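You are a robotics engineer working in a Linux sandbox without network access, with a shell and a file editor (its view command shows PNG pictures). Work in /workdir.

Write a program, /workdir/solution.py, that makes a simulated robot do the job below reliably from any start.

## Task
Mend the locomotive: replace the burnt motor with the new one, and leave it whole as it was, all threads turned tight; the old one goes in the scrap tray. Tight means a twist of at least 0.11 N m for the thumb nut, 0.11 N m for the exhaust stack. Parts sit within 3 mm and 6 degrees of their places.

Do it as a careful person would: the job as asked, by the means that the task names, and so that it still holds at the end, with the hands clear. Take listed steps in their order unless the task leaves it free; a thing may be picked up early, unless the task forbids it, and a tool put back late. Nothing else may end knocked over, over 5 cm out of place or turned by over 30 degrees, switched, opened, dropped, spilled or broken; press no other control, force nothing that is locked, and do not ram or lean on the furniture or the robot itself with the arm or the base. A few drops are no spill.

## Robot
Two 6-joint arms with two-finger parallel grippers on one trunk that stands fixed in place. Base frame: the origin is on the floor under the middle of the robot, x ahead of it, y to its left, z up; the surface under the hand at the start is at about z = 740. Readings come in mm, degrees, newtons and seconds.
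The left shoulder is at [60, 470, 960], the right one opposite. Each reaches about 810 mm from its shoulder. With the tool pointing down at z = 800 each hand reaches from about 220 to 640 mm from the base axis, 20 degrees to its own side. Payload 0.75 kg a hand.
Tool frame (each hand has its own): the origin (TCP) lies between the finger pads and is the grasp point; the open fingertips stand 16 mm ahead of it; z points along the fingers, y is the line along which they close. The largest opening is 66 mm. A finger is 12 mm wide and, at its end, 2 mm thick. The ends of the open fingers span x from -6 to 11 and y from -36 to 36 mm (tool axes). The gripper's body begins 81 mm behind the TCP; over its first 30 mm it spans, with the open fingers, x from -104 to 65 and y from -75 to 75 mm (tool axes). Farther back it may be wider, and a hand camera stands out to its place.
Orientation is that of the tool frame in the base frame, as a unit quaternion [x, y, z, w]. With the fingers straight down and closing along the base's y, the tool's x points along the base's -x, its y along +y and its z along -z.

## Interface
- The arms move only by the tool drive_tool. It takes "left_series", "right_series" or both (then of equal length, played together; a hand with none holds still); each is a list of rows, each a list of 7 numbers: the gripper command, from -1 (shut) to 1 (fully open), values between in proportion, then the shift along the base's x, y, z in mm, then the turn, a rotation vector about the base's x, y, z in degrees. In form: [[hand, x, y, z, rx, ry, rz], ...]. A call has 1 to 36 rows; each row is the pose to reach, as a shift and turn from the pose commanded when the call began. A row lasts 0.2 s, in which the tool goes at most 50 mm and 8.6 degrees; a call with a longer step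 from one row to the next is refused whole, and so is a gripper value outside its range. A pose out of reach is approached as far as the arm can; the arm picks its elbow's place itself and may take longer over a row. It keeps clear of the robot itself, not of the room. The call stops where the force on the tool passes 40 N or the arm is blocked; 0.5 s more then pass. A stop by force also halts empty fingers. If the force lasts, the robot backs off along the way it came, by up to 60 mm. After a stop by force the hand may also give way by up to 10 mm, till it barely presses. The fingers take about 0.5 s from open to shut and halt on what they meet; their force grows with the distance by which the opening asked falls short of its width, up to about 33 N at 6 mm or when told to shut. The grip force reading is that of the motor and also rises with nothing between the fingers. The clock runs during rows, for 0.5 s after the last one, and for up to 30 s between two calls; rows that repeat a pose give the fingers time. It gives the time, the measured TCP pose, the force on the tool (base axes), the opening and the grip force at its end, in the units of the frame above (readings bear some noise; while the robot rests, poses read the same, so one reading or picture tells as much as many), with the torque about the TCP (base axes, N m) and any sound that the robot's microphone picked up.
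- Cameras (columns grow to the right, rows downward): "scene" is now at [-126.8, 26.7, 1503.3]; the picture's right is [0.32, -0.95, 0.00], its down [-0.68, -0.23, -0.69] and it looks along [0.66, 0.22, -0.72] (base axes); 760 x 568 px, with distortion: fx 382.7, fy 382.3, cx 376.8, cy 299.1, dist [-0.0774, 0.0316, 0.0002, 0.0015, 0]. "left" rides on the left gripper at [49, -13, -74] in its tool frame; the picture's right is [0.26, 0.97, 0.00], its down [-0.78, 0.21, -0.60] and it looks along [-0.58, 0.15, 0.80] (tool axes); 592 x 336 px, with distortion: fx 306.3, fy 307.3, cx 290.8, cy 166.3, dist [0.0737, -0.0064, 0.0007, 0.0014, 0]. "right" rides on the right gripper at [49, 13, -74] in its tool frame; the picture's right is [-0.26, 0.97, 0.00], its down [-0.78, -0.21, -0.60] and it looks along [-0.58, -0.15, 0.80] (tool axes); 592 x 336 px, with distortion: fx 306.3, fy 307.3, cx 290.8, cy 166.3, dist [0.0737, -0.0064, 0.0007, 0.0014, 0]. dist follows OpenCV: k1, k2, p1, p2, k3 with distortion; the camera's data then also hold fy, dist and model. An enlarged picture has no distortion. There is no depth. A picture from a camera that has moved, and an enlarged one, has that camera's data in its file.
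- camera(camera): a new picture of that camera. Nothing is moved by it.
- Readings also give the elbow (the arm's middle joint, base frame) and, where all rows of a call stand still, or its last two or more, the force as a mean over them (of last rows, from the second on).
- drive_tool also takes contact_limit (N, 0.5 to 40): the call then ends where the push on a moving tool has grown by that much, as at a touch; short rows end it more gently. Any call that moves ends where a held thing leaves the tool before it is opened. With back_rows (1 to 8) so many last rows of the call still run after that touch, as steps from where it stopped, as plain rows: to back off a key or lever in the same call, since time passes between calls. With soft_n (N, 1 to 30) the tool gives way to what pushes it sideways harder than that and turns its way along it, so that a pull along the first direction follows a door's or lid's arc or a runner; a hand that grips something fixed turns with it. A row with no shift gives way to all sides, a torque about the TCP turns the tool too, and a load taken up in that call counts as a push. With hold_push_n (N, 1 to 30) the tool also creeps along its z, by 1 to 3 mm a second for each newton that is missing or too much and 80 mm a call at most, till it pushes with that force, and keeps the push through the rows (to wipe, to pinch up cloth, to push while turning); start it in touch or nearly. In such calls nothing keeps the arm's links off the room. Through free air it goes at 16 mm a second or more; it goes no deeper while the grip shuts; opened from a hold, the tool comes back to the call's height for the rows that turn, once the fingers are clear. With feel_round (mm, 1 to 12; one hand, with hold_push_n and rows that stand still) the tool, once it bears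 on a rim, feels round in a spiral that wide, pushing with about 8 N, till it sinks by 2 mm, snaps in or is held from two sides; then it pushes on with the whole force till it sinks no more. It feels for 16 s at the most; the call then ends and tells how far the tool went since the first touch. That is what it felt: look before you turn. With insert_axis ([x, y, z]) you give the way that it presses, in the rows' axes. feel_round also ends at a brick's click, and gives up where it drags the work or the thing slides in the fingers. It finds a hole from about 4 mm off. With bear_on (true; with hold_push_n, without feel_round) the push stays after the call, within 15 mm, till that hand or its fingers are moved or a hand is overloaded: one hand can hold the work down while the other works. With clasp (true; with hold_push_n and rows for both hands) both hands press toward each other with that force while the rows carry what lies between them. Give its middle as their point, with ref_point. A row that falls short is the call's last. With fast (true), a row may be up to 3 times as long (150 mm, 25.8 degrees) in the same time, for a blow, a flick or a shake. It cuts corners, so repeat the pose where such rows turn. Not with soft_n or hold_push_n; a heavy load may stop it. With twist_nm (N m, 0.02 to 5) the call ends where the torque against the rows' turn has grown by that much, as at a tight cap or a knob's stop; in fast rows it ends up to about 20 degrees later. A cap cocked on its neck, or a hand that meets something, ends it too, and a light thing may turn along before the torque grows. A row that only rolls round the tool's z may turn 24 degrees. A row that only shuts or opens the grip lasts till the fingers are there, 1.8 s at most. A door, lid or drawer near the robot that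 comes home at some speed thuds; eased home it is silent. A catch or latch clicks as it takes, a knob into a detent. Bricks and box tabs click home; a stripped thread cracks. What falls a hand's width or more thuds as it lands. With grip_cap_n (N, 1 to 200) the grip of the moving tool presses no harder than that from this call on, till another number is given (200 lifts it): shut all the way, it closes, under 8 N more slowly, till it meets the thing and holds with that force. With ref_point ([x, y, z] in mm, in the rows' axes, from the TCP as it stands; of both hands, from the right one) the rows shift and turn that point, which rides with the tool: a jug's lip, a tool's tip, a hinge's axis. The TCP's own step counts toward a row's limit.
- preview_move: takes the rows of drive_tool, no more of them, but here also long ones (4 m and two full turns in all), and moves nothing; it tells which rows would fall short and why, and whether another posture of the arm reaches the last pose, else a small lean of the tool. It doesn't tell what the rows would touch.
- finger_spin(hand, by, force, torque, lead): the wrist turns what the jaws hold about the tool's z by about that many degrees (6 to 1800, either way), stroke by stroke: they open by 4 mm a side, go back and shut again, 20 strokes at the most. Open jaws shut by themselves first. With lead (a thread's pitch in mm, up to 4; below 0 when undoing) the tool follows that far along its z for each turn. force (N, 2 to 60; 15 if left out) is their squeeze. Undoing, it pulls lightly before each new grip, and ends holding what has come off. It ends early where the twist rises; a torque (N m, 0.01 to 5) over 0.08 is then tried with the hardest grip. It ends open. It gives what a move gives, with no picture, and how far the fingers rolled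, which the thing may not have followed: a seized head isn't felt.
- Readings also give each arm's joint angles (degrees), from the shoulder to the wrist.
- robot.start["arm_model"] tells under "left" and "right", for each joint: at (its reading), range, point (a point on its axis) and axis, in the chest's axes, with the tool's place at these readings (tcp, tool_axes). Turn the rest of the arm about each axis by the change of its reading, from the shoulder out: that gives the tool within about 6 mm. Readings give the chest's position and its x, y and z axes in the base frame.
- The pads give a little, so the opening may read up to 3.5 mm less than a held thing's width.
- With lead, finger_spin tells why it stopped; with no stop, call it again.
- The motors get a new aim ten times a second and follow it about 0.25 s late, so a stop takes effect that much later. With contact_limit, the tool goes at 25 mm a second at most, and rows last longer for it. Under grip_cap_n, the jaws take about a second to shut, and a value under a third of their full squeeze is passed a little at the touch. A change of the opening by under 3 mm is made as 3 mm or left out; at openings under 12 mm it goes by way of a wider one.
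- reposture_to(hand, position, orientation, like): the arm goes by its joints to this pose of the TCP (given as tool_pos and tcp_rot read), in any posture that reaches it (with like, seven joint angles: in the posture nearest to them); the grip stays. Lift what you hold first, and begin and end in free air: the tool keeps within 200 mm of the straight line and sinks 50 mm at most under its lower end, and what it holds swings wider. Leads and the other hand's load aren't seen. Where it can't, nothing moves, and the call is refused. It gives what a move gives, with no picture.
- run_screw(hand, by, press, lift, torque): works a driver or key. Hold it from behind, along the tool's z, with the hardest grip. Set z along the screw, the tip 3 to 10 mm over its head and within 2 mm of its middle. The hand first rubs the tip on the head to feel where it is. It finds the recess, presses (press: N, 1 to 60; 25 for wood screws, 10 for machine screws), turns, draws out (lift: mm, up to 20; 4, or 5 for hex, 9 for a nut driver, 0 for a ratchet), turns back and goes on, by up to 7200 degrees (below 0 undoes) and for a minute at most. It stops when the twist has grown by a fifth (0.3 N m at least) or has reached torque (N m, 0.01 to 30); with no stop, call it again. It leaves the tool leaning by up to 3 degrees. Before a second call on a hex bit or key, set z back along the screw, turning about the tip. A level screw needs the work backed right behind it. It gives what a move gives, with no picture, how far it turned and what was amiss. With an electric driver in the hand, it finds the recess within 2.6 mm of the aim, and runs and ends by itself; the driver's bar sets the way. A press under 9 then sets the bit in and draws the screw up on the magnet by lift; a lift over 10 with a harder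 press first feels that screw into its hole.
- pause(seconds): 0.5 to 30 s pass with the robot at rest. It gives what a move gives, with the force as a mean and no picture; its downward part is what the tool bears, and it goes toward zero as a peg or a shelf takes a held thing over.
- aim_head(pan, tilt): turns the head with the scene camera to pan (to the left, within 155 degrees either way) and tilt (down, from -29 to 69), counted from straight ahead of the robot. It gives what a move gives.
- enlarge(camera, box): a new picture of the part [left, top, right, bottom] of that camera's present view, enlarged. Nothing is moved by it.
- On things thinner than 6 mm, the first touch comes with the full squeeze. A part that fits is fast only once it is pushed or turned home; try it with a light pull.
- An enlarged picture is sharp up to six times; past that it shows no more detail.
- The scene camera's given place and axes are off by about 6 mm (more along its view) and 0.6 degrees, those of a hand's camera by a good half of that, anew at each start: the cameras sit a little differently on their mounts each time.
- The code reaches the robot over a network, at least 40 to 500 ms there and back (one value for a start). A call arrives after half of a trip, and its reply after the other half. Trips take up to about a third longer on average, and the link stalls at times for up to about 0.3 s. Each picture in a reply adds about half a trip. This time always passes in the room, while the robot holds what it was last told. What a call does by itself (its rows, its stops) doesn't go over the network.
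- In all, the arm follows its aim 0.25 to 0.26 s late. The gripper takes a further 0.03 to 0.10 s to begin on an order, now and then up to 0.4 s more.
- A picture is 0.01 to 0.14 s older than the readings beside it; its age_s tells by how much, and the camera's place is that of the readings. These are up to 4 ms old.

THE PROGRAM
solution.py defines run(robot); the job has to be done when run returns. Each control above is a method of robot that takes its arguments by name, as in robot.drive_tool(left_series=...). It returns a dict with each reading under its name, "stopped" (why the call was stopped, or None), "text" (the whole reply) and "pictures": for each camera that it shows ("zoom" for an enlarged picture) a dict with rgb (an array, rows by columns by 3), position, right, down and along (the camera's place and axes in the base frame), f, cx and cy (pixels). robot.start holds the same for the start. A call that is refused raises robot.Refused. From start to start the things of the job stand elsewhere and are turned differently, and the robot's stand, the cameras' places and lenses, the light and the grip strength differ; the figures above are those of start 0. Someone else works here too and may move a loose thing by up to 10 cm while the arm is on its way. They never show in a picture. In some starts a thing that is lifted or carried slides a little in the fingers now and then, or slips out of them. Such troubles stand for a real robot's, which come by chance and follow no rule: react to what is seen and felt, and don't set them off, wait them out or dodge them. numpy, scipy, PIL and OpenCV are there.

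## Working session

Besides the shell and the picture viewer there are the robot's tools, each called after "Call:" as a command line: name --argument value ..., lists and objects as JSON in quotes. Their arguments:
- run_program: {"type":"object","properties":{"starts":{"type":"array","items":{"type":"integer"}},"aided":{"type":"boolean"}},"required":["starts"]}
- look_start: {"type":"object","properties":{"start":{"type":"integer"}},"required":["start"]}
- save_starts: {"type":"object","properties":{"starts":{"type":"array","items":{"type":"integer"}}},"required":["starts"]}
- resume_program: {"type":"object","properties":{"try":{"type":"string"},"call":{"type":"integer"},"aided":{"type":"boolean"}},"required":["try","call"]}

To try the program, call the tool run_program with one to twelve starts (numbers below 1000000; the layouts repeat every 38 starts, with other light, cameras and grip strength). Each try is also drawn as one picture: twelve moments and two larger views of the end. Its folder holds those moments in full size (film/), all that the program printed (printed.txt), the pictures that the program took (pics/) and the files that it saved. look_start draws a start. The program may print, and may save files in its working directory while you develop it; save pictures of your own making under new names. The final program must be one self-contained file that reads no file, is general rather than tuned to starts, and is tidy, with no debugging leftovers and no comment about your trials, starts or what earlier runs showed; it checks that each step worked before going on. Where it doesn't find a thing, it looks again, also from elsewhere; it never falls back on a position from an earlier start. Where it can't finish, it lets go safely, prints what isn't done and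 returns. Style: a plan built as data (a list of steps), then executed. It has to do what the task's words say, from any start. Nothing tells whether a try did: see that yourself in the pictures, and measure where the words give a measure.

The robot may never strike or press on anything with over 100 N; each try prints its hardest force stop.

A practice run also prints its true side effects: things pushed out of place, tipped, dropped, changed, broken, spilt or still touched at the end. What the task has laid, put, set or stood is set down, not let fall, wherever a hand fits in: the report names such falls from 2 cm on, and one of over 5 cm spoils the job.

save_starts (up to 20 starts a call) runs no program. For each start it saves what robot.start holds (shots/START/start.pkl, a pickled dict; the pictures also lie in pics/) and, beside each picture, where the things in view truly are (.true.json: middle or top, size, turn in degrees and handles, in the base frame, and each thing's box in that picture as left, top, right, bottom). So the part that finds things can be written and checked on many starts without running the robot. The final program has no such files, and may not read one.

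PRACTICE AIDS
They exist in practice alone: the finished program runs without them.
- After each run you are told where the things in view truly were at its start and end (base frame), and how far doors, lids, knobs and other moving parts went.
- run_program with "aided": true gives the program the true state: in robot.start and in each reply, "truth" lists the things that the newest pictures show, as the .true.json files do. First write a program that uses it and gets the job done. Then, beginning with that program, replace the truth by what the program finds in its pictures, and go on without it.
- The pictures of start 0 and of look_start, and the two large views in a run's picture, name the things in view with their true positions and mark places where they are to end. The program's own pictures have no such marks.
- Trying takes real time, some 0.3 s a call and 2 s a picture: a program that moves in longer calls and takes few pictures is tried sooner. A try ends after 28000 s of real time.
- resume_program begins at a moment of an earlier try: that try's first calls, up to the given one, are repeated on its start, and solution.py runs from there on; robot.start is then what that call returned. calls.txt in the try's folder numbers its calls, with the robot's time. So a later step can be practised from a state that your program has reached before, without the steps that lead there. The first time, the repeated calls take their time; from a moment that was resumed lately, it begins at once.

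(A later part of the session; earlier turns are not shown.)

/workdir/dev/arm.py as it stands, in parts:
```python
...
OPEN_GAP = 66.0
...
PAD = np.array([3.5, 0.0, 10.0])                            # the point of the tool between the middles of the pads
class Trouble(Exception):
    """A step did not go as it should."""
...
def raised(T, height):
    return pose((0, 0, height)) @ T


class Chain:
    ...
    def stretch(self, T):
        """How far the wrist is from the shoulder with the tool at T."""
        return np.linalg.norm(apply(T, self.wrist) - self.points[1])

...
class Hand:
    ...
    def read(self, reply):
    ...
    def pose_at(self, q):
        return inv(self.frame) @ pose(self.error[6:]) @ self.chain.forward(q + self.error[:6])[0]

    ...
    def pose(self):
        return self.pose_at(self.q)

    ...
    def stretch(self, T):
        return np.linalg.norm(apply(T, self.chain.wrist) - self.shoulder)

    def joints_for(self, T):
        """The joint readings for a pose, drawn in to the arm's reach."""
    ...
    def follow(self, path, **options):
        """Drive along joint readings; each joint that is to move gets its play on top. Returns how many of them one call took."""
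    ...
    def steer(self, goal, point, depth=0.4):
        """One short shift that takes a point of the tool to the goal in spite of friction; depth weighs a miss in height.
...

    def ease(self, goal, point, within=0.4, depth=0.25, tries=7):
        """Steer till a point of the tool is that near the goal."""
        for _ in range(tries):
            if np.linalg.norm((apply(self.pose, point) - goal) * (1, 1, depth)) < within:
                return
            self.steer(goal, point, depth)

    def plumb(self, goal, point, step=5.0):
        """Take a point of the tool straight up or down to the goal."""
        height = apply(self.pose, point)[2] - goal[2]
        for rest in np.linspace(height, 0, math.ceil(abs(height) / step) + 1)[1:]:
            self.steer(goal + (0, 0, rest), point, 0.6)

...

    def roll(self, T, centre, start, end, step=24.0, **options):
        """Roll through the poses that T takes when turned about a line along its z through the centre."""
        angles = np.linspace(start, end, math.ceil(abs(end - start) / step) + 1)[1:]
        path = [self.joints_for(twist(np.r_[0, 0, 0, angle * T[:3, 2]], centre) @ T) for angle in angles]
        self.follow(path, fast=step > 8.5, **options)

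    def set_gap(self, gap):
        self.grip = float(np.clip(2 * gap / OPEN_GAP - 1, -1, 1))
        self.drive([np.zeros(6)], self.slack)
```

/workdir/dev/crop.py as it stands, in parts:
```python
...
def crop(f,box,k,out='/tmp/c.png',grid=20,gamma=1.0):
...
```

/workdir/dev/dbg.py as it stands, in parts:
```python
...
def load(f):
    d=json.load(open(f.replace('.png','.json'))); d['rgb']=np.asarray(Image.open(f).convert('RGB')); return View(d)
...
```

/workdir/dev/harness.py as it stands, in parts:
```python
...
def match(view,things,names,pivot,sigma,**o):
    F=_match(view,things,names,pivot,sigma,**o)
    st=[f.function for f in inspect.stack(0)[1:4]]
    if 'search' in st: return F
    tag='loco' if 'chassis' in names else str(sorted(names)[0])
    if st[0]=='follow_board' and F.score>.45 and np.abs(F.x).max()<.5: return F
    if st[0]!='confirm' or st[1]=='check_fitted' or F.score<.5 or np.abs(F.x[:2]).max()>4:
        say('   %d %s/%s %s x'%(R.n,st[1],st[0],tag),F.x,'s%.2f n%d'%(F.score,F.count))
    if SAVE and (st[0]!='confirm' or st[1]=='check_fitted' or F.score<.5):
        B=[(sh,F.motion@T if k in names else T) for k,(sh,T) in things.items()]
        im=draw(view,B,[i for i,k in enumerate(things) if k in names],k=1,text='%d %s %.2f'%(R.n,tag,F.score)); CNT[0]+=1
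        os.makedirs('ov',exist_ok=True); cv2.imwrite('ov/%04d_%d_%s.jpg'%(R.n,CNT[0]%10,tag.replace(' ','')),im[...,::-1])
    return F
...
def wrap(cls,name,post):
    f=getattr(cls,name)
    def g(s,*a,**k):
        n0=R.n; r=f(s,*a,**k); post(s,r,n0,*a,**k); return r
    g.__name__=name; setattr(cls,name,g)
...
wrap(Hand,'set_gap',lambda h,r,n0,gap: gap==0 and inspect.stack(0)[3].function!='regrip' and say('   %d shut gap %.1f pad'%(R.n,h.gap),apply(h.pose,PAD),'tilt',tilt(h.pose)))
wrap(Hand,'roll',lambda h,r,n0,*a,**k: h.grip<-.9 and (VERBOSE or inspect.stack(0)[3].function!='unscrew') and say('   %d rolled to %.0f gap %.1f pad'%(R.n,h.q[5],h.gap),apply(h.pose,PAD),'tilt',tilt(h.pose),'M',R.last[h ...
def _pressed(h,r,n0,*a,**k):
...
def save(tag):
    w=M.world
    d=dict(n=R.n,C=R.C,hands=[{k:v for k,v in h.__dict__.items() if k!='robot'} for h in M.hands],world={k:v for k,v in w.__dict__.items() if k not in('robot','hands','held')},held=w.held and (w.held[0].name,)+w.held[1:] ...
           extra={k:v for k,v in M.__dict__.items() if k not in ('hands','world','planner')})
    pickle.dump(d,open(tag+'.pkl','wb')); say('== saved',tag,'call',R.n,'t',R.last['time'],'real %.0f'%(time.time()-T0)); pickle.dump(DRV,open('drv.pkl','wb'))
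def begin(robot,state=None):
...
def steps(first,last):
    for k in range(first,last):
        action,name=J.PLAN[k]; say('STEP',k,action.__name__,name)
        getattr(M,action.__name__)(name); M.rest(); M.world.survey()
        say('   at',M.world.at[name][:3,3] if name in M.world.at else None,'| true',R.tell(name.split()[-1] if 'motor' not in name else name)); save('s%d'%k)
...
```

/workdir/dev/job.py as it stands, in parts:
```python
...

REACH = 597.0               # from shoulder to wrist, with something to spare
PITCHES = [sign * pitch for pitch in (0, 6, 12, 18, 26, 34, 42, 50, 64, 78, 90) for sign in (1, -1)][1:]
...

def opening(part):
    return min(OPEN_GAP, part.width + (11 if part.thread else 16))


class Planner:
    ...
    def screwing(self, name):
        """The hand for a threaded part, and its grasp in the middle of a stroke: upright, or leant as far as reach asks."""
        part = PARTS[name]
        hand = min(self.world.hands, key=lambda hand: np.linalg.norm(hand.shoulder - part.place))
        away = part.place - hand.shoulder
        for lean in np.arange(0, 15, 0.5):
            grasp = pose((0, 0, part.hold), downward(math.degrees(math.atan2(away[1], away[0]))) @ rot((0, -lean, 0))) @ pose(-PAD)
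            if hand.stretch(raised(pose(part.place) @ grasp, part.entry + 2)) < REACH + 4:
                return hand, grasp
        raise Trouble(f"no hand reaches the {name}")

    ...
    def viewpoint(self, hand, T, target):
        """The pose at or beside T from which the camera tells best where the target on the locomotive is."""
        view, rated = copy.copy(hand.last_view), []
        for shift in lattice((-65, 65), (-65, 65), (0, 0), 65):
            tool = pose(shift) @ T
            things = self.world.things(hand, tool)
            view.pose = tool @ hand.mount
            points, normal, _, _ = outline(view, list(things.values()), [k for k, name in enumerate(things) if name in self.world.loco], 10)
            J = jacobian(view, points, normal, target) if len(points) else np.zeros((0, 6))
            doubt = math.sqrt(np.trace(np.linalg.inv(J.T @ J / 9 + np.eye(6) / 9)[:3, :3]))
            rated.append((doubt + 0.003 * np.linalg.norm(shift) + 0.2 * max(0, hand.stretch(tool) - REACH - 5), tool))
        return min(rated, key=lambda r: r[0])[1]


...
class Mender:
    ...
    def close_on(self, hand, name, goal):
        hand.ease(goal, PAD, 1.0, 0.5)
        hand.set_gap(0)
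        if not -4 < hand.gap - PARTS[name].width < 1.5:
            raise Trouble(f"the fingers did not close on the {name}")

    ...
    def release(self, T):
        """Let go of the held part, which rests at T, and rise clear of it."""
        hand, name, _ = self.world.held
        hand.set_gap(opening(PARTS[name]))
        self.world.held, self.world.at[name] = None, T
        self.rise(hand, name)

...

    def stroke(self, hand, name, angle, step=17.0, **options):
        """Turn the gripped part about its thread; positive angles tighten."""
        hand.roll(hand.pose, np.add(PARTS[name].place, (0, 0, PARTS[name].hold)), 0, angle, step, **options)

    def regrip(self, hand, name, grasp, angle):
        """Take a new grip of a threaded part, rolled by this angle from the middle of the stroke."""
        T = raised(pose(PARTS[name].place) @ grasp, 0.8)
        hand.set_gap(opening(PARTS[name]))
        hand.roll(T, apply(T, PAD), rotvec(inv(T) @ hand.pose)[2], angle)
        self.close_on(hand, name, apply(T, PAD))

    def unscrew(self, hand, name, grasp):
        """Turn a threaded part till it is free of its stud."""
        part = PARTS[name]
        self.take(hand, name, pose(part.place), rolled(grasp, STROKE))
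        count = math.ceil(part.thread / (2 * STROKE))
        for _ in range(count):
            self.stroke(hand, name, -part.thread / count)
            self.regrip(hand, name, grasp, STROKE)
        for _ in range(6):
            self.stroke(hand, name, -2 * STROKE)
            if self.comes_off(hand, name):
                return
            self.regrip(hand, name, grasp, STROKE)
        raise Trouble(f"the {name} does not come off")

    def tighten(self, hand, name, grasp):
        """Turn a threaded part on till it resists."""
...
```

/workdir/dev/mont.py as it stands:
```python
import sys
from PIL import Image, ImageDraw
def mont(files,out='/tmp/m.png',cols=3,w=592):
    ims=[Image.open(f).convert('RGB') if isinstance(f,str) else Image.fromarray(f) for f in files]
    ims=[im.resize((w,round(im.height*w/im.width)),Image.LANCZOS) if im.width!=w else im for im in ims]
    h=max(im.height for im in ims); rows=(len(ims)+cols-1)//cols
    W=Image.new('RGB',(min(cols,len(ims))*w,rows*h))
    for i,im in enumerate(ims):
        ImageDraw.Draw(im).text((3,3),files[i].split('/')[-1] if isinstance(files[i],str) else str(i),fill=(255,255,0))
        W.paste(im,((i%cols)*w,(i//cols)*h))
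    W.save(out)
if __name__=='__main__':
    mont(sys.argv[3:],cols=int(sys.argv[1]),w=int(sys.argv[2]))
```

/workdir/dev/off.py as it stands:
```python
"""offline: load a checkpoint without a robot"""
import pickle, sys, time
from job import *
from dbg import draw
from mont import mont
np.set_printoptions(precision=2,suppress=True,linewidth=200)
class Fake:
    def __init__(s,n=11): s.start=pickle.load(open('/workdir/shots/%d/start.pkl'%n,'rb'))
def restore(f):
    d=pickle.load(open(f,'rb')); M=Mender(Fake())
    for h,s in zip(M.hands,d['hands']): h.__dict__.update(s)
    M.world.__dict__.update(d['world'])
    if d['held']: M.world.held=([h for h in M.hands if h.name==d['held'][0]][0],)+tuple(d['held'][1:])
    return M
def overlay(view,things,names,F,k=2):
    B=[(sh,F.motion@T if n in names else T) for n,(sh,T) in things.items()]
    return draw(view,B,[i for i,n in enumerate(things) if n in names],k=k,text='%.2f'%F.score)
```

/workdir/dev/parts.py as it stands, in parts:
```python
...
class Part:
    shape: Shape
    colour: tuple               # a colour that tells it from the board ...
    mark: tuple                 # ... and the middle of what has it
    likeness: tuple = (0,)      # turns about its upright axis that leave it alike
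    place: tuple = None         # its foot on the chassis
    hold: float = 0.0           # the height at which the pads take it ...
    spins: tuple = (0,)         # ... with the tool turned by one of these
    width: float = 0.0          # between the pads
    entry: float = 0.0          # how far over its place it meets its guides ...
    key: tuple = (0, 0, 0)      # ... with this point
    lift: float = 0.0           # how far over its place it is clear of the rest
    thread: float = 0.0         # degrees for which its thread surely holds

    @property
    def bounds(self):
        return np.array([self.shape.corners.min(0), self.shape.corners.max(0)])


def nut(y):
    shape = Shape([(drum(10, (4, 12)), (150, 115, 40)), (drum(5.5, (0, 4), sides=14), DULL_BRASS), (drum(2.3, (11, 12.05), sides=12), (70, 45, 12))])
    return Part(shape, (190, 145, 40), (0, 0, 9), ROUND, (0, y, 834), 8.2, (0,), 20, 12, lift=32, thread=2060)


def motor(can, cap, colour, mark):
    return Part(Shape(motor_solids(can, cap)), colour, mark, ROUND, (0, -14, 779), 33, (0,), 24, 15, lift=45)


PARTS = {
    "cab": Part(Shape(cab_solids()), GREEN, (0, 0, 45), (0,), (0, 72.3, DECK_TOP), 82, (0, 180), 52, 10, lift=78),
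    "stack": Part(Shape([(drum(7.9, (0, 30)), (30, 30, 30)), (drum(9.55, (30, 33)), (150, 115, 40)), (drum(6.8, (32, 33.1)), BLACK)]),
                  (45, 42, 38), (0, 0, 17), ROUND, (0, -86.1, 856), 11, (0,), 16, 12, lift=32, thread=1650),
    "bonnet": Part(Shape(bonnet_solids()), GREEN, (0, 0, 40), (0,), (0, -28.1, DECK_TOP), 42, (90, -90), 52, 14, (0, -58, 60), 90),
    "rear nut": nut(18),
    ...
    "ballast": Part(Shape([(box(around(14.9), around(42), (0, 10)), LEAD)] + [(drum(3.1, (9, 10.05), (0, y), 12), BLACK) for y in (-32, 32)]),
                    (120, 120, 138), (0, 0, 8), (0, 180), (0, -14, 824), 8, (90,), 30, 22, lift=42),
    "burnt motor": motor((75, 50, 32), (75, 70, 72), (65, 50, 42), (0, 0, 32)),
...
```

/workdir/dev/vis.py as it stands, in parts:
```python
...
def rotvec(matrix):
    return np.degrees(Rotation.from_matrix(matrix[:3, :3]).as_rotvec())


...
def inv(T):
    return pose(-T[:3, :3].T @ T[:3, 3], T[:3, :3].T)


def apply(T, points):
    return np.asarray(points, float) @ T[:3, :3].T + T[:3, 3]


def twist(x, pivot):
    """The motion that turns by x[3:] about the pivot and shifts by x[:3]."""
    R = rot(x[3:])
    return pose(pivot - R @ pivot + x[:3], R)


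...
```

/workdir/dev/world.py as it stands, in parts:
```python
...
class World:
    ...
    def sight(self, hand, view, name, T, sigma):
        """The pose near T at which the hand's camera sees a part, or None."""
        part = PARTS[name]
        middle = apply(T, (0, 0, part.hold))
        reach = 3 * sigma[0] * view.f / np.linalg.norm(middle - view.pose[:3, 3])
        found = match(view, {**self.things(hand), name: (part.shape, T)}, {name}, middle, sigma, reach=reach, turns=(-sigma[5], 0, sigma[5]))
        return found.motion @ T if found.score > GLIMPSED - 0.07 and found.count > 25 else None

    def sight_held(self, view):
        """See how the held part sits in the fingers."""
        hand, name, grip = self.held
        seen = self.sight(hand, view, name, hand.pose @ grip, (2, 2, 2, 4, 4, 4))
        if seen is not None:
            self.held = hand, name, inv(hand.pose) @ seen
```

```bash
cd /workdir; sed -n '/STEP 6/,$p' runs/032_start11/out.txt | cut -c1-330; echo; sed -n '/STEP 3/,$p' runs/032_start3/out.txt | cut -c1-330; grep saved runs/032_start11/out.txt
```

```text
STEP 6 scrap burnt motor
   plan burnt motor right pitch 6 J6 [144, -26] stretch [588, 467] to [  49.6 -291.1  756. ] lean [0. 6.] [-3.  -5.2]
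   317 take_bearings/sight_loco loco x [-0.   0.3  0.3 -0.1 -0.2 -0. ] s0.64 n868
   320 ease x3 miss [0.6 0.1 3.2]
   326 shut gap 22.3 pad [  0.1 -13.8 811.6] tilt [-0.5  5.5]
   334 sight_held/sight burnt motor x [-0.  -0.4 -1.7  0.9 -0.9  0.2] s0.49 n170
   334 set_down/sight tray x [-0.6 -0.7 -1.2  0.   0.  -0. ] s0.87 n93
   336 press (3, 1.2) {} foot [  51.9 -290.7  754.5] F [-4.0, -2.4, 2.9] | 
   344 survey/confirm ballast x [ 0. -0. -0.  0. -0. -0.] s0.47 n161
   at [  49.6 -291.1  756. ] | true burnt motor [  53. -290.  778.] y69 t0
== saved s6 call 344 t 654.0 real 831
STEP 7 put_on new motor
   plan new motor left pitch 0 J6 [-98, -8] stretch [389, 544] to [  0. -14. 779.] lean [ 0. -0.] [0. 0.]
   348 take/sight new motor x [-2.4 -1.1 -1.5 -0.  -0.1  0.1] s0.64 n143
   355 shut gap 22.0 pad [ 19.4 246.3 782.9] tilt [ 0.2 -0.4]
   viewpoint [-65.   0.]
   363 take_bearings/sight_loco loco x [-1.  -1.8  1.1  0.4 -0.3  0.5] s0.62 n640
   363 sight_held/sight new motor x [ 0.8 -0.6  0.5  0.1 -0.1  0.3] s0.54 n179
   366 take_bearings/sight_loco loco x [-0.1  0.5 -0.7 -0.1 -0.3 -0. ] s0.69 n462
   366 sight_held/sight new motor x [ 0.1 -0.1 -0.2 -0.2 -0.4  0.1] s0.61 n178
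   369 ease x3 miss [ 0.1  0.2 -1.6]
   374 plumb x5 miss [-0.1 -0.7 -0.5]
   375 press (4, 1.2) {} foot [  0.3 -14.9 778.7] F [1.3, -2.9, 7.3] | 
   380 check_fitted/confirm new motor x [ 0.1  0.2 -0.  -0.  -0.  -0.1] s0.81 n115
   383 survey/confirm ballast x [-0. -0. -0.  0. -0.  0.] s0.47 n161
   at [  0. -14. 779.] | true new motor [  0. -13. 801.] y-17 t0
== saved s7 call 383 t 714.0 real 928
STEP 8 put_on ballast
   plan ballast left pitch 0 J6 [-46, -37] stretch [590, 545] to [  0. -14. 824.] lean [0. 0.] [0. 0.]
   387 take/sight ballast x [ 0.5 -2.2 -2.8  0.   0.1 -0. ] s0.44 n124
   390 ease x3 miss [-0.   0.6  1.5]
   401 ease x7 miss [0.8 0.  2.5]
   402 shut gap 29.5 pad [ 92.2  -3.2 759.4] tilt [ 1.4 -1.5]
   viewpoint [65. 65.]
   409 take_bearings/sight_loco loco x [-0.5  0.  -0.7  0.  -0.1  0.1] s0.59 n286
   409 sight_held/sight ballast x [-1.   0.7  1.9 -0.8 -1.  -0.4] s0.46 n174
   412 take_bearings/sight_loco loco x [ 0.5 -0.3  0.3 -0.  -0.1 -0. ] s0.53 n118
   412 sight_held/sight ballast x [-0.2  0.2  0.5 -0.4  0.5  0.2] s0.40 n225
   417 ease x5 miss [-0.2  0.1  0.3]
   425 plumb x8 miss [ 0.1 -0.5 -0.2]
   426 press (4, 1.2) {} foot [  0.6 -15.  824.4] F [1.0, -2.2, 6.2] | 
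   431 check_fitted/confirm ballast x [ 0.4 -0.3 -0.  -0.  -0.   0.5] s0.57 n173
   at [  0. -14. 824.] | true ballast weight [  1. -14. 829.] y-89 t0
== saved s8 call 434 t 787.6 real 1033
STEP 9 screw_on front nut
   screwing front nut left lean 0.0 stretch 573
   screwing front nut left lean 0.0 stretch 573
   438 take/sight front nut x [-0.7 -0.9 -1.1 -0.   0.  -0.1] s0.61 n75
   440 take/sight front nut x [ 0.4 -0.1 -0.7 -0.   0.  -0.2] s0.61 n77
   446 shut gap 17.6 pad [-64.6 357.8 757.5] tilt [-0.3 -0.3]
   viewpoint [0. 0.]
   454 take_bearings/sight_loco loco x [ 0.3 -0.5 -0.5 -0.1  0.4  0.1] s0.60 n315
   454 sight_held/sight front nut x [-0.4 -0.8 -0.   0.8  0.1  0. ] s0.51 n82
   457 take_bearings/sight_loco loco x [ 0.  -0.   0.1  0.1  0.   0.1] s0.59 n334
   457 sight_held/sight front nut x [ 0.1 -0.   0.  -0.1 -0.2  0.1] s0.50 n82
   459 ease x2 miss [-0.2  0.  -0.8]
   463 plumb x4 miss [-0.2 -1.3  0.3]
   464 press (4, 1.2) {} foot [ -0.3 -47.4 838.8] F [-0.8, -1.6, 7.6] | 
   465 rolled to -147 gap 17.6 pad [  1.1 -47.1 845. ] tilt [ 1.  -2.6] M 0.08
   STOP 470 drive_tool stopped in row 5 (left hand): the arm was blocked (hand on something outside); the commanded pose is now the measured one
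Traceback (most recent call last):
  File "/workdir/dev/arm.py", line 247, in ease
    self.steer(goal, point, depth)
    ~~~~~~~~~~^^^^^^^^^^^^^^^^^^^^
  File "/workdir/dev/arm.py", line 240, in steer
    self.shift(best)
    ~~~~~~~~~~^^^^^^
  File "/workdir/dev/arm.py", line 219, in shift
    self.drive([way * (k + 1) / count for k in range(count)], self.slack + change)
    ~~~~~~~~~~^^^^^^^^^^^^^^^^^^^^^^^^^^^^^^^^^^^^^^^^^^^^^^^^^^^^^^^^^^^^^^^^^^^^
  File "/workdir/dev/harness.py", line 67, in drive
    try: return _drive(h,rows,slack,**o)
                ~~~~~~^^^^^^^^^^^^^^^^^^
  File "/workdir/dev/arm.py", line 173, in drive
    raise Trouble(why)
arm.Trouble: stopped in row 5 (left hand): the arm was blocked (hand on something outside); the commanded pose is now the measured one

== saved fail call 470 t 851.1 real 1110

STEP 3 set_aside rear nut
   screwing rear nut right lean 7.5 stretch 597
   162 take_bearings/sight_loco loco x [ 0.7  0.4 -0.8 -0.3  0.1  0.1] s0.71 n586
   167 ease x5 miss [0.7 0.4 3.1]
   173 shut gap 18.2 pad [ -1.   18.6 842.2] tilt [4.2 4.8]
   185 ease x3 miss [ 0.7  0.4 -1. ]
   192 ease x3 miss [ 0.1  0.3 -0.5]
   199 ease x3 miss [-0.4  0.2 -0.7]
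   207 ease x4 miss [ 0.  -0.3 -0.4]
   228 ease x6 miss [-0.7 -0.1 -0.9]
   232 plumb x2 miss [ 0.4 -0.9  1.4]
   233 sight_held/sight rear nut x [-1.2 -0.3  0.2  0.5 -2.  -0. ] s0.38 n95
   233 comes_off/sight_loco loco x [ 1.3  0.5  0.3 -0.2  0.1  0.2] s0.60 n604
   240 sight_held/sight rear nut x [ 0.1  0.  -0.1 -0.7  0.   0.1] s0.39 n99
   242 press (3, 1.2) {} foot [-123.2   13.1  755.4] F [-2.6, -3.1, 8.9] | 
   at [-124.6   14.6  752. ] | true thumb nut [-125.   14.  758.] y-9 t0
== saved s3 call 249 t 431.8 real 434
STEP 4 set_aside front nut
   screwing front nut right lean 0.0 stretch 582
   253 take_bearings/sight_loco loco x [ 0.2  0.1 -0.3 -0.  -0.   0.1] s0.64 n451
   259 shut gap 17.8 pad [  1.1 -45.9 841. ] tilt [-0.6 -0.8]
   STOP 269 drive_tool stopped in row 4 (right hand): the arm was blocked (hand on something outside); the commanded pose is now the measured one
Traceback (most recent call last):
  File "/workdir/dev/arm.py", line 247, in ease
    self.steer(goal, point, depth)
    ~~~~~~~~~~^^^^^^^^^^^^^^^^^^^^
  File "/workdir/dev/arm.py", line 240, in steer
    self.shift(best)
    ~~~~~~~~~~^^^^^^
  File "/workdir/dev/arm.py", line 219, in shift
    self.drive([way * (k + 1) / count for k in range(count)], self.slack + change)
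    ~~~~~~~~~~^^^^^^^^^^^^^^^^^^^^^^^^^^^^^^^^^^^^^^^^^^^^^^^^^^^^^^^^^^^^^^^^^^^^
  File "/workdir/dev/harness.py", line 67, in drive
    try: return _drive(h,rows,slack,**o)
                ~~~~~~^^^^^^^^^^^^^^^^^^
  File "/workdir/dev/arm.py", line 173, in drive
    raise Trouble(why)
arm.Trouble: stopped in row 4 (right hand): the arm was blocked (hand on something outside); the commanded pose is now the measured one

== saved fail call 269 t 474.9 real 521
== saved ready call 27 t 54.4 real 50
== saved s0 call 55 t 95.6 real 87
== saved s1 call 119 t 222.2 real 222
== saved s2 call 147 t 268.8 real 255
== saved s3 call 216 t 413.6 real 394
== saved s4 call 287 t 558.4 real 671
== saved s5 call 313 t 601.6 real 743
== saved s6 call 344 t 654.0 real 831
== saved s7 call 383 t 714.0 real 928
== saved s8 call 434 t 787.6 real 1033
== saved fail call 470 t 851.1 real 1110
```

```bash
cd /workdir/dev; cat > trace.py <<'E'
from off import *
run,a,b=sys.argv[1],int(sys.argv[2]),int(sys.argv[3]); ck=sys.argv[4] if len(sys.argv)>4 else 'fail'
import glob
run=glob.glob('/workdir/runs/'+run+'*')[0]
M=restore(run+'/%s.pkl'%ck); H={h.name:h for h in M.hands}
np.set_printoptions(precision=1)
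for d in pickle.load(open(run+'/drv.pkl','rb')):
    if a<=d['n']<=b:
        h=H[d['hand']]; T=h.pose_at(d['q1'])
        print(d['n'],d['by'],'g%.2f'%d['grip'],len(d['rows']),'last',d['rows'][-1],'pad',apply(T,PAD),'tilt',np.degrees(np.arcsin(T[:2,2])),'J6 %.0f'%d['q1'][5],'slack0',d['s0'].round(1))
E
python3 trace.py 032_start11 463 470; python3 trace.py 032_start3 258 269; python3 mont.py 2 900 $(ls ../runs/032_start11/film/* | tail -1) $(ls ../runs/032_start3/film/* | tail -1); ls ../runs/032_start3/film
```

```text
463 steer g-1.00 2 last [ 0.6  0.2 -4.3  0.   0.   0. ] pad [ -0.  -47.7 847.1] tilt [ 1.1 -2.2] J6 147 slack0 [-0.3  0.1  0.5 -0.   0.1 -0.3]
464 g g-1.00 6 last [0. 0. 0. 0. 0. 0.] pad [ -0.2 -47.8 846.1] tilt [ 1.1 -2.2] J6 147 slack0 [-0.3  0.4  0.5 -0.1 -0.1 -0.3]
465 roll g-1.00 18 last [-1.6 -4.2 11.6 -0.3  4.7 65.5] pad [  1.1 -47.1 845. ] tilt [ 1.  -2.6] J6 -147 slack0 [-0.3  0.4  0.4 -0.1  0.1 -0.2]
466 g g-0.06 1 last [0. 0. 0. 0. 0. 0.] pad [  2.3 -46.4 844. ] tilt [ 1.3 -2.5] J6 -147 slack0 [-0.1 -0.8  0.2 -0.2  0.  -0.3]
467 roll g-0.06 13 last [  3.1   2.4   0.3   1.   -3.8 -64.9] pad [ 25.5 -29.  842.8] tilt [0.9 0.2] J6 146 slack0 [-0.  -0.7  0.5  0.1  0.1 -0.2]
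468 steer g-0.06 8 last [-25.  -17.5   0.2   0.    0.    0. ] pad [ 23.9 -31.6 843.8] tilt [1.9 0.4] J6 150 slack0 [ 0.3 -0.9  0.5  0.1  0.   0.3]
469 steer g-0.06 7 last [-23.8 -14.3  -0.8   0.    0.    0. ] pad [ 22.8 -35.3 845.1] tilt [3.1 0.3] J6 153 slack0 [ 0.3 -0.8  0.5  0.1 -0.1  0.3]
470 steer g-0.06 7 last [-22.6 -10.5  -2.1   0.    0.    0. ] pad [ 24.6 -35.7 845.1] tilt [3.7 0.2] J6 154 slack0 [ 0.3 -0.8  0.5  0.1 -0.1  0.3]
258 steer g-0.06 2 last [ 3.6  2.1 -5.3  0.   0.   0. ] pad [  0.2 -45.3 841.1] tilt [-0.5 -0.8] J6 150 slack0 [-0.3  0.2  0.5  0.1  0.1 -0.3]
259 g g-1.00 1 last [0. 0. 0. 0. 0. 0.] pad [  1.1 -45.9 841. ] tilt [-0.6 -0.8] J6 150 slack0 [-0.3  0.9 -0.5  0.1  0.1 -0.3]
260 roll g-1.00 16 last [  -6.9    6.5   11.9    1.3   -1.5 -102. ] pad [  1.2 -47.6 841.7] tilt [-0.5 -0.8] J6 -107 slack0 [-0.2  0.9 -0.5  0.1 -0.  -0.3]
261 g g-0.06 1 last [0. 0. 0. 0. 0. 0.] pad [  0.6 -48.3 841.8] tilt [-0.7 -0.9] J6 -107 slack0 [ 0.3 -0.9  0.5  0.1 -0.2 -0.3]
262 roll g-0.06 11 last [  1.2  -2.5   2.   -1.   -0.5 102.5] pad [ -0.3 -46.1 843.2] tilt [-0.2  0.1] J6 149 slack0 [ 0.3 -0.8  0.5  0.  -0.1 -0.3]
263 g g-1.00 1 last [0. 0. 0. 0. 0. 0.] pad [ -0.3 -46.5 843.6] tilt [-0.3 -0. ] J6 149 slack0 [ 0.3 -0.9  0.5  0.1 -0.2  0.3]
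264 roll g-1.00 16 last [  -2.1    5.8    0.2    2.     0.8 -101.9] pad [  1.7 -47.4 843.7] tilt [-0.1 -0.1] J6 -107 slack0 [ 0.3 -0.8  0.5  0.1 -0.1  0.3]
265 g g-0.06 1 last [0. 0. 0. 0. 0. 0.] pad [  0.1 -48.  844. ] tilt [-0.3 -0.4] J6 -107 slack0 [ 0.3 -0.9  0.5  0.1 -0.1 -0.3]
266 roll g-0.06 11 last [  1.4  -2.3  -1.1  -1.8  -0.8 102.3] pad [-24.3 -20.  842.6] tilt [-1.5  0.9] J6 148 slack0 [ 0.2 -0.8  0.5  0.1 -0.1 -0.3]
267 steer g-0.06 9 last [ 24.2 -26.1   0.4   0.    0.    0. ] pad [-23.4 -21.7 843. ] tilt [-2.2  1.4] J6 146 slack0 [-0.3 -0.9  0.5 -0.1 -0.2  0.3]
268 steer g-0.06 9 last [ 23.2 -24.5   0.1   0.    0.    0. ] pad [-12.3 -32.1 847.8] tilt [-2.7  1.6] J6 143 slack0 [-0.3 -0.8  0.5 -0.1 -0.1 -0.3]
269 steer g-0.06 5 last [ 12.1 -14.   -6.    0.    0.    0. ] pad [-12.9 -32.5 849.1] tilt [-3.2  1.6] J6 142 slack0 [-0.3 -0.9  0.5 -0.1 -0.1 -0.3]
00_0s.png
01_28s.png
02_57s.png
03_74s.png
04_105s.png
05_133s.png
06_169s.png
07_213s.png
08_267s.png
09_316s.png
10_392s.png
11_475s.png
```

View /tmp/m.png

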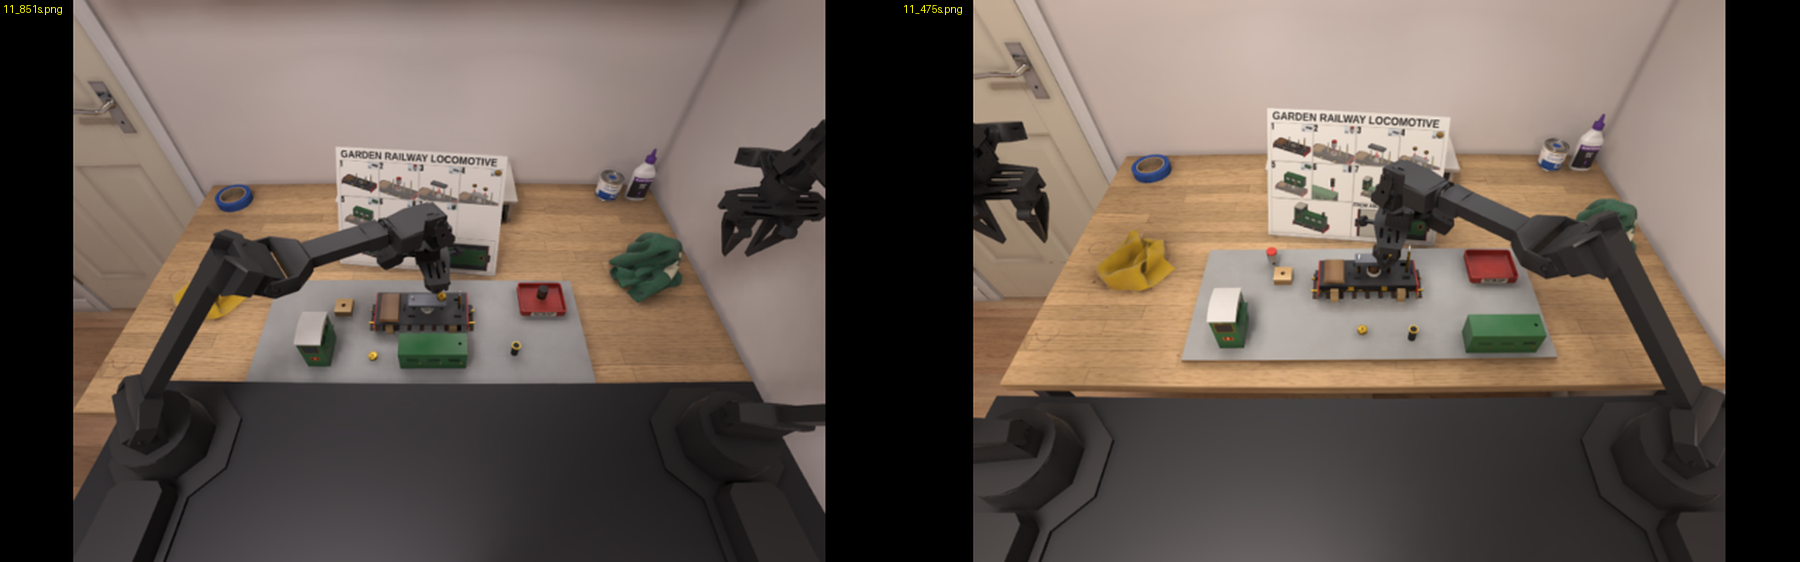

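```bash
cd /workdir; python3 - <<'E'
s=open('dev/arm.py').read()
old=s[s.index("    def roll(self"):s.index("    def set_gap(self")]
new='''    def sweep(self, poses, **options):
        """Pass through these poses in fast rows."""
        self.follow([self.joints_for(T) for T in poses], fast=True, **options)

'''
s=s.replace(old,new)
old=s[s.index("    def ease(self"):s.index("    def plumb(self")]
new='''    def ease(self, goal, point, within=0.4, depth=0.25, tries=6):
        """Steer till a point of the tool is that near the goal."""
        for tried in range(tries):
            miss = apply(self.pose, point) - goal
            if np.linalg.norm(miss * (1, 1, depth)) < within:
                return
            if np.linalg.norm(miss * (1, 1, 0.5)) > (5 if tried else 12):
                raise Trouble("the hand is held off its aim")
            self.steer(goal, point, depth)

'''
s=s.replace(old,new)
open('dev/arm.py','w').write(s)

s=open('dev/job.py').read()
s=s.replace('''REACH = 597.0               # from shoulder to wrist, with something to spare''','''REACH, FULL_REACH = 585.0, 601.0        # from shoulder to wrist: with ease, and at most''')
s=s.replace("part.entry + 2)) < REACH + 4:","part.entry + 2)) < FULL_REACH:")
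s=s.replace("hand.stretch(tool) - REACH - 5)","hand.stretch(tool) - FULL_REACH)")
s=s.replace('''def opening(part):
    return min(OPEN_GAP, part.width + (11 if part.thread else 16))
''','''def rolling(T, centre, start, end, step):
    """The poses that T takes as it turns about a line along its z through the centre."""
    angles = np.linspace(start, end, math.ceil(abs(end - start) / step) + 1)[1:]
    return [twist(np.r_[0, 0, 0, angle * T[:3, 2]], centre) @ T for angle in angles]
''')
s=s.replace("opening(PARTS[name])","PARTS[name].opening").replace("opening(part)","part.opening")
old=s[s.index("    def stroke(self"):s.index("    def unscrew(self")]
new='''    def stroke(self, hand, name, angle, step=17.0, **options):
        """Turn the gripped part about its thread; positive angles tighten."""
        hand.sweep(rolling(hand.pose, np.add(PARTS[name].place, (0, 0, PARTS[name].hold)), 0, angle, step), **options)

    def regrip(self, hand, name, grasp, angle):
        """Take a new grip of a threaded part, rolled by this angle from the middle of the stroke; the fingers go back over it."""
        T = raised(pose(PARTS[name].place) @ grasp, 0.8)
        hand.set_gap(PARTS[name].opening)
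        back = rolling(raised(T, 18), apply(raised(T, 18), PAD), rotvec(inv(T) @ hand.pose)[2], angle, 24)
        hand.sweep([raised(hand.pose, up) for up in (10, 18)] + back + [raised(back[-1], -down) for down in (0, 7, 13, 18)])
        self.close_on(hand, name, apply(T, PAD))

'''
s=s.replace(old,new)
open('dev/job.py','w').write(s)

s=open('dev/parts.py').read()
s=s.replace('''    width: float = 0.0          # between the pads
''','''    width: float = 0.0          # between the pads
    opening: float = 0.0        # of the fingers that come and go
''')
s=s.replace("8.2, (0,), 20, 12,","8.2, (0,), 20, 32, 12,").replace("33, (0,), 24, 15,","33, (0,), 24, 40, 15,").replace("82, (0, 180), 52, 10,","82, (0, 180), 52, 66, 10,")
s=s.replace("11, (0,), 16, 12,","11, (0,), 16, 42, 12,").replace("(90, -90), 52, 14,","(90, -90), 52, 66, 14,").replace("8, (90,), 30, 22,","8, (90,), 30, 46, 22,")
open('dev/parts.py','w').write(s)

s=open('dev/world.py').read()
s=s.replace('''        seen = self.sight(hand, view, name, hand.pose @ grip, (2, 2, 2, 4, 4, 4))''','''        tilt = 0.7 if PARTS[name].thread else 4
        seen = self.sight(hand, view, name, hand.pose @ grip, (2, 2, 2, tilt, tilt, tilt))''')
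open('dev/world.py','w').write(s)
s=open('dev/harness.py').read()
s=s.replace("wrap(Hand,'roll'","wrap(Hand,'sweep'").replace("if st[0]!='confirm' or st[1]=='check_fitted' or F.score<.5 or","if st[0]!='confirm' or st[1]=='check_fitted' or F.score<.42 or")
open('dev/harness.py','w').write(s)
E
cat > solution.py <<'E'
import sys; sys.path.insert(0,'/workdir/dev')
from harness import *
@guarded
def run(robot):
    R,M=begin(robot,'/workdir/runs/032_start11/s8.pkl'); steps(9,14)
E
cd dev; python3 t_plan.py 0 3 4 2
```

```text
0 [435. 105.] 3s ca l+0(37,27)@-136,236 | st l~1.0@-138,-89 | bo l+0(136,144)@-150,44 | re l~0.0@-123,-164 | fr l~0.0@97,193 | ba l+0(-44,126)@93,14 | bu VIA l-34(-86,-41)@-107,-252 r+0(-9,-26) | ne l+0(-13,-14) | ba l+0(126,-44) | bo l+0(144,136) | ca l+0(27,37)
3 [485. -45.] 2s ca l+26(-119,-98)@-122,281 | st r~0.0@-138,-89 | bo r+12(126,95)@-150,-265 | re r~7.5@-123,14 | fr r~0.0@-123,74 | ba r+12(127,115)@-91,-118 | bu r+6(131,14) | ne l+42(76,110) | ba r+12(115,127) | bo r+12(95,126) | ca l+26(-98,-119)
4 [435. -45.] 4s ca l+18(-119,-108)@-122,281 | st r~0.0@-138,-89 | bo r+0(-43,-53)@-150,-265 | re r~0.0@-123,14 | fr r~0.0@-123,74 | ba r+0(-42,-37)@-91,-59 | bu r+0(-12,17) | ne VIA l+90(-146,-87)@16,229 l-64(63,108) | ba r+0(-37,-42) | bo r+0(-53,-43) | ca l+18(-108,-119)
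2 [435. -95.] 2s ca r+18(-119,-121)@-136,-242 | st r~0.0@-138,-89 | bo r+0(-46,-27)@-150,59 | re r~0.0@-94,-59 | fr r~0.0@-20,-178 | ba r+0(-45,126)@93,-29 | bu r+0(-16,11) | ne l+42(70,117) | ba r+0(126,-45) | bo r+0(-27,-46) | ca r+18(-121,-119)
```

Call:
resume_program --try "runs/032_start11" --call 434 --aided true

```text
start 11: the program ran to its end; ended at 870 s after 44 calls; force stops 0; side effects: lo weight is still touched; lo nut1 is still touched; picture: runs/033_start11/film.png
truly, at the start (base frame, mm): new motor middle [407.0, 303.0, 774.0], turned -78.0 degrees; engine bonnet middle [385.0, 27.0, 825.0], turned -90.0 degrees; locomotive cab middle [385.0, 123.0, 846.0], turned -90.0 degrees; exhaust stack middle [385.0, -31.0, 872.0], turned -90.0 degrees; scrap tray top [435.0, -235.0, 756.0], turned 90.0 degrees; locomotive chassis middle [385.0, 55.0, 814.0], turned -90.0 degrees; locomotive project board middle [350.0, 55.0, 760.0], turned -90.0 degrees; scrap tray middle [435.0, -235.0, 763.0], turned -90.0 degrees; locomotive leaflet middle [644.0, 68.0, 873.0], turned -96.0 degrees
truly, at the end (base frame, mm): new motor middle [385.0, 42.0, 801.0], turned -18.0 degrees; ballast weight middle [384.0, 42.0, 829.0], turned -90.0 degrees; engine bonnet middle [278.0, 27.0, 783.0], turned -90.0 degrees; locomotive cab middle [294.0, 273.0, 804.0], turned -90.0 degrees; thumb nut middle [277.0, 160.0, 758.0], turned -83.0 degrees; thumb nut middle [385.0, 10.0, 843.0], turned -154.0 degrees; exhaust stack middle [291.0, -155.0, 768.0], turned -106.0 degrees; burnt motor middle [438.0, -235.0, 778.0], turned 69.0 degrees; scrap tray top [435.0, -235.0, 756.0], turned 90.0 degrees; locomotive chassis middle [385.0,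 56.0, 814.0], turned -90.0 degrees; locomotive project board middle [350.0, 55.0, 760.0], turned -90.0 degrees; locomotive leaflet middle [644.0, 68.0, 873.0], turned -96.0 degrees; scrap tray middle [435.0, -235.0, 763.0], turned -90.0 degrees; green t-shirt middle [551.0, -547.0, 776.0], its own corners (two of the hem, then the upper outer ends) [[631.0, -550.0, 743.0], [556.0, -569.0, 741.0], [533.0, -447.0, 741.0], [611.0, -618.0, 743.0]], the middle of its top edge [458.0, -493.0, 742.0], 17% lying open
```

```bash
cd /workdir; cat runs/033_start11/out.txt | cut -c1-250; cd dev; python3 trace.py 033_start11 460 480
```

```text
STEP 9 screw_on front nut
   screwing front nut left lean 0.0 stretch 573
   screwing front nut left lean 0.0 stretch 573
   438 take/sight front nut x [-0.7 -1.3 -0.6 -0.   0.  -0.2] s0.60 n73
   440 take/sight front nut x [-0.1  0.2 -0.6 -0.   0.   0. ] s0.62 n74
   447 shut gap 17.6 pad [-62.6 356.9 760.1] tilt [-1.5  0.1]
   viewpoint [0. 0.]
   455 take_bearings/sight_loco loco x [ 0.1 -0.6 -0.4  0.1  0.1  0.3] s0.57 n335
   455 sight_held/sight front nut x [ 0.6  1.1  0.5  0.  -0.  -0. ] s0.44 n76
   458 take_bearings/sight_loco loco x [-0.2 -0.  -0.3  0.1  0.1 -0.1] s0.61 n310
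   458 sight_held/sight front nut x [ 0.1  0.   0.1  0.  -0.  -0. ] s0.44 n75
   464 ease x6 miss [-0.1  0.1 -3.4]
   467 plumb x3 miss [-0.6 -1.1  0.5]
   468 press (4, 1.2) {} foot [ -0.6 -47.5 839.7] F [-0.9, -0.4, 6.1] | 
   469 rolled to -149 gap 17.6 pad [  0.7 -46.7 847.7] tilt [ 0. -2.] M 0.1
   473 rolled to -145 gap 18.7 pad [ -1.  -46.4 842.3] tilt [ 0.  -0.2] M 0.2
Traceback (most recent call last):
  File "/workdir/dev/harness.py", line 91, in steps
    getattr(M,action.__name__)(name); M.rest(); M.world.survey()
    ~~~~~~~~~~~~~~~~~~~~~~~~~~^^^^^^
  File "/workdir/dev/job.py", line 388, in screw_on
    self.tighten(hand, name, grasp)
    ~~~~~~~~~~~~^^^^^^^^^^^^^^^^^^^
  File "/workdir/dev/job.py", line 314, in tighten
    self.regrip(hand, name, grasp, -STROKE)
    ~~~~~~~~~~~^^^^^^^^^^^^^^^^^^^^^^^^^^^^
  File "/workdir/dev/job.py", line 291, in regrip
    self.close_on(hand, name, apply(T, PAD))
    ~~~~~~~~~~~~~^^^^^^^^^^^^^^^^^^^^^^^^^^^
  File "/workdir/dev/job.py", line 227, in close_on
    raise Trouble(f"the fingers did not close on the {name}")
arm.Trouble: the fingers did not close on the front nut

== saved fail call 478 t 870.0 real 654
460 steer g-1.00 2 last [4.6 4.5 0.5 0.  0.  0. ] pad [  0.1 -46.3 858.8] tilt [-0.  -1.4] J6 145 slack0 [ 0.3  0.8  0.5 -0.1 -0.1 -0.3]
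461 steer g-1.00 1 last [-0.3 -0.1  0.6  0.   0.   0. ] pad [ -0.3 -46.1 858.3] tilt [-0.1 -1.4] J6 145 slack0 [-0.3  0.5  0.5 -0.1 -0.  -0.3]
462 steer g-1.00 1 last [ 0.5  0.1 -2.1  0.   0.   0. ] pad [ -0.1 -46.2 856.8] tilt [-0.  -1.4] J6 145 slack0 [-0.3  0.5  0.4 -0.1  0.  -0.3]
463 steer g-1.00 1 last [0.1 0.1 0.2 0.  0.  0. ] pad [ -0.1 -46.  856.6] tilt [-0.1 -1.4] J6 145 slack0 [-0.3  0.6  0.5 -0.1 -0.1 -0.3]
464 steer g-1.00 1 last [-0.5 -0.5 -0.6  0.   0.   0. ] pad [ -0.  -45.8 856.4] tilt [-0.1 -1.4] J6 145 slack0 [-0.3  0.6  0.5 -0.1 -0.1 -0.3]
465 steer g-1.00 2 last [-2.8 -1.9 -3.7  0.   0.   0. ] pad [  0.3 -46.4 854.8] tilt [ 0.  -1.6] J6 145 slack0 [-0.2  0.6  0.5 -0.1 -0.1 -0.2]
466 steer g-1.00 2 last [-0.2  0.5 -4.   0.   0.   0. ] pad [ -0.6 -46.6 850.9] tilt [ 0.1 -1.7] J6 145 slack0 [ 0.1  0.8  0.5 -0.1 -0.1  0.1]
467 steer g-1.00 2 last [ 3.3  2.7 -2.8  0.   0.   0. ] pad [ -0.5 -47.  848.9] tilt [ 0.1 -1.9] J6 145 slack0 [ 0.   0.8  0.5 -0.1 -0.1  0. ]
468 g g-1.00 6 last [0. 0. 0. 0. 0. 0.] pad [ -0.5 -47.3 848.6] tilt [ 0.1 -1.9] J6 145 slack0 [-0.3  0.8  0.5 -0.1 -0.1 -0.3]
469 sweep g-1.00 18 last [-2.5 -5.8 16.1  0.6  3.8 65.4] pad [  0.7 -46.7 847.7] tilt [ 0. -2.] J6 -149 slack0 [-0.3  0.8  0.4 -0.1 -0.  -0.3]
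470 g g-0.03 1 last [0. 0. 0. 0. 0. 0.] pad [  1.3 -46.2 847.8] tilt [ 0.2 -1.9] J6 -149 slack0 [ 0.  -0.8  0.4 -0.2 -0.1 -0.3]
471 sweep g-0.03 19 last [ -2.3   2.6 -21.5   1.   -2.4 -63.4] pad [ -0.1 -45.7 842.3] tilt [-0.  0.] J6 147 slack0 [ 0.  -0.8  0.4 -0.1 -0.1 -0.3]
472 g g-1.00 1 last [0. 0. 0. 0. 0. 0.] pad [ -0.2 -46.2 842.3] tilt [ 0.  -0.1] J6 148 slack0 [ 0.3  0.8  0.4 -0.1 -0.1  0.3]
473 sweep g-1.00 18 last [-0.2 -4.  15.9  0.9  1.7 65.8] pad [ -1.  -46.4 842.3] tilt [ 0.  -0.2] J6 -145 slack0 [ 0.3  0.8  0.4 -0.1  0.  -0.1]
474 g g-0.03 1 last [0. 0. 0. 0. 0. 0.] pad [ -1.4 -46.8 842.5] tilt [ 0.1 -0.3] J6 -146 slack0 [ 0.1 -0.7  0.3 -0.1 -0.  -0.3]
475 sweep g-0.03 19 last [  5.5   5.9 -15.8  -0.9  -1.9 -66.1] pad [  2.7 -44.8 842.2] tilt [0.  0.3] J6 147 slack0 [ 0.1 -0.8  0.5 -0.1  0.1  0.3]
476 steer g-0.03 2 last [-5.2 -4.   3.2  0.   0.   0. ] pad [  0.7 -45.4 841.9] tilt [-0.   0.5] J6 147 slack0 [-0.1  0.6  0.5  0.  -0.2  0.3]
477 steer g-0.03 1 last [ 0.7 -2.2  0.5  0.   0.   0. ] pad [  0.2 -45.7 841.6] tilt [-0.3  0.6] J6 147 slack0 [0.3 0.4 0.2 0.1 0.1 0.3]
478 g g-1.00 1 last [0. 0. 0. 0. 0. 0.] pad [  1.8 -46.4 842.1] tilt [0.  0.7] J6 147 slack0 [ 0.3  0.8 -0.5 -0.   0.1  0.3]
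```

```bash
cd /workdir/dev; python3 - <<'E'
from off import *
M=restore('/workdir/runs/033_start11/fail.pkl'); print(M.hands[0].gap)
E
tail -12 ../runs/033_start11/calls.txt; ls ../runs/033_start11/ ../runs/033_start11/film;  python3 mont.py 3 592 ../runs/033_start11/ov/*; python3 -c "
from PIL import Image
import glob
im=Image.open(sorted(glob.glob('../runs/033_start11/film/*'))[-1]); print(im.size)
im=Image.open('../runs/033_start11/film.png'); print(im.size); im.crop((0,im.height-620,im.width,im.height)).save('/tmp/f.png')"
```

```text
22.7
467 834.4 s drive_tool
468 836.5 s drive_tool
469 841.1 s drive_tool
470 842.2 s drive_tool
471 847.0 s drive_tool
472 848.3 s drive_tool
473 855.7 s drive_tool
474 857.0 s drive_tool
475 861.8 s drive_tool
476 863.1 s drive_tool
477 864.2 s drive_tool
478 870.0 s drive_tool
../runs/033_start11/:
calls.txt
drv.pkl
fail.pkl
film
film.png
out.txt
ov
pics
printed.txt
solution.py

../runs/033_start11/film:
00_0s.png
01_42s.png
02_66s.png
03_100s.png
04_149s.png
05_219s.png
06_273s.png
07_384s.png
08_533s.png
09_694s.png
10_771s.png
11_870s.png
(640, 400)
(1280, 1000)
```

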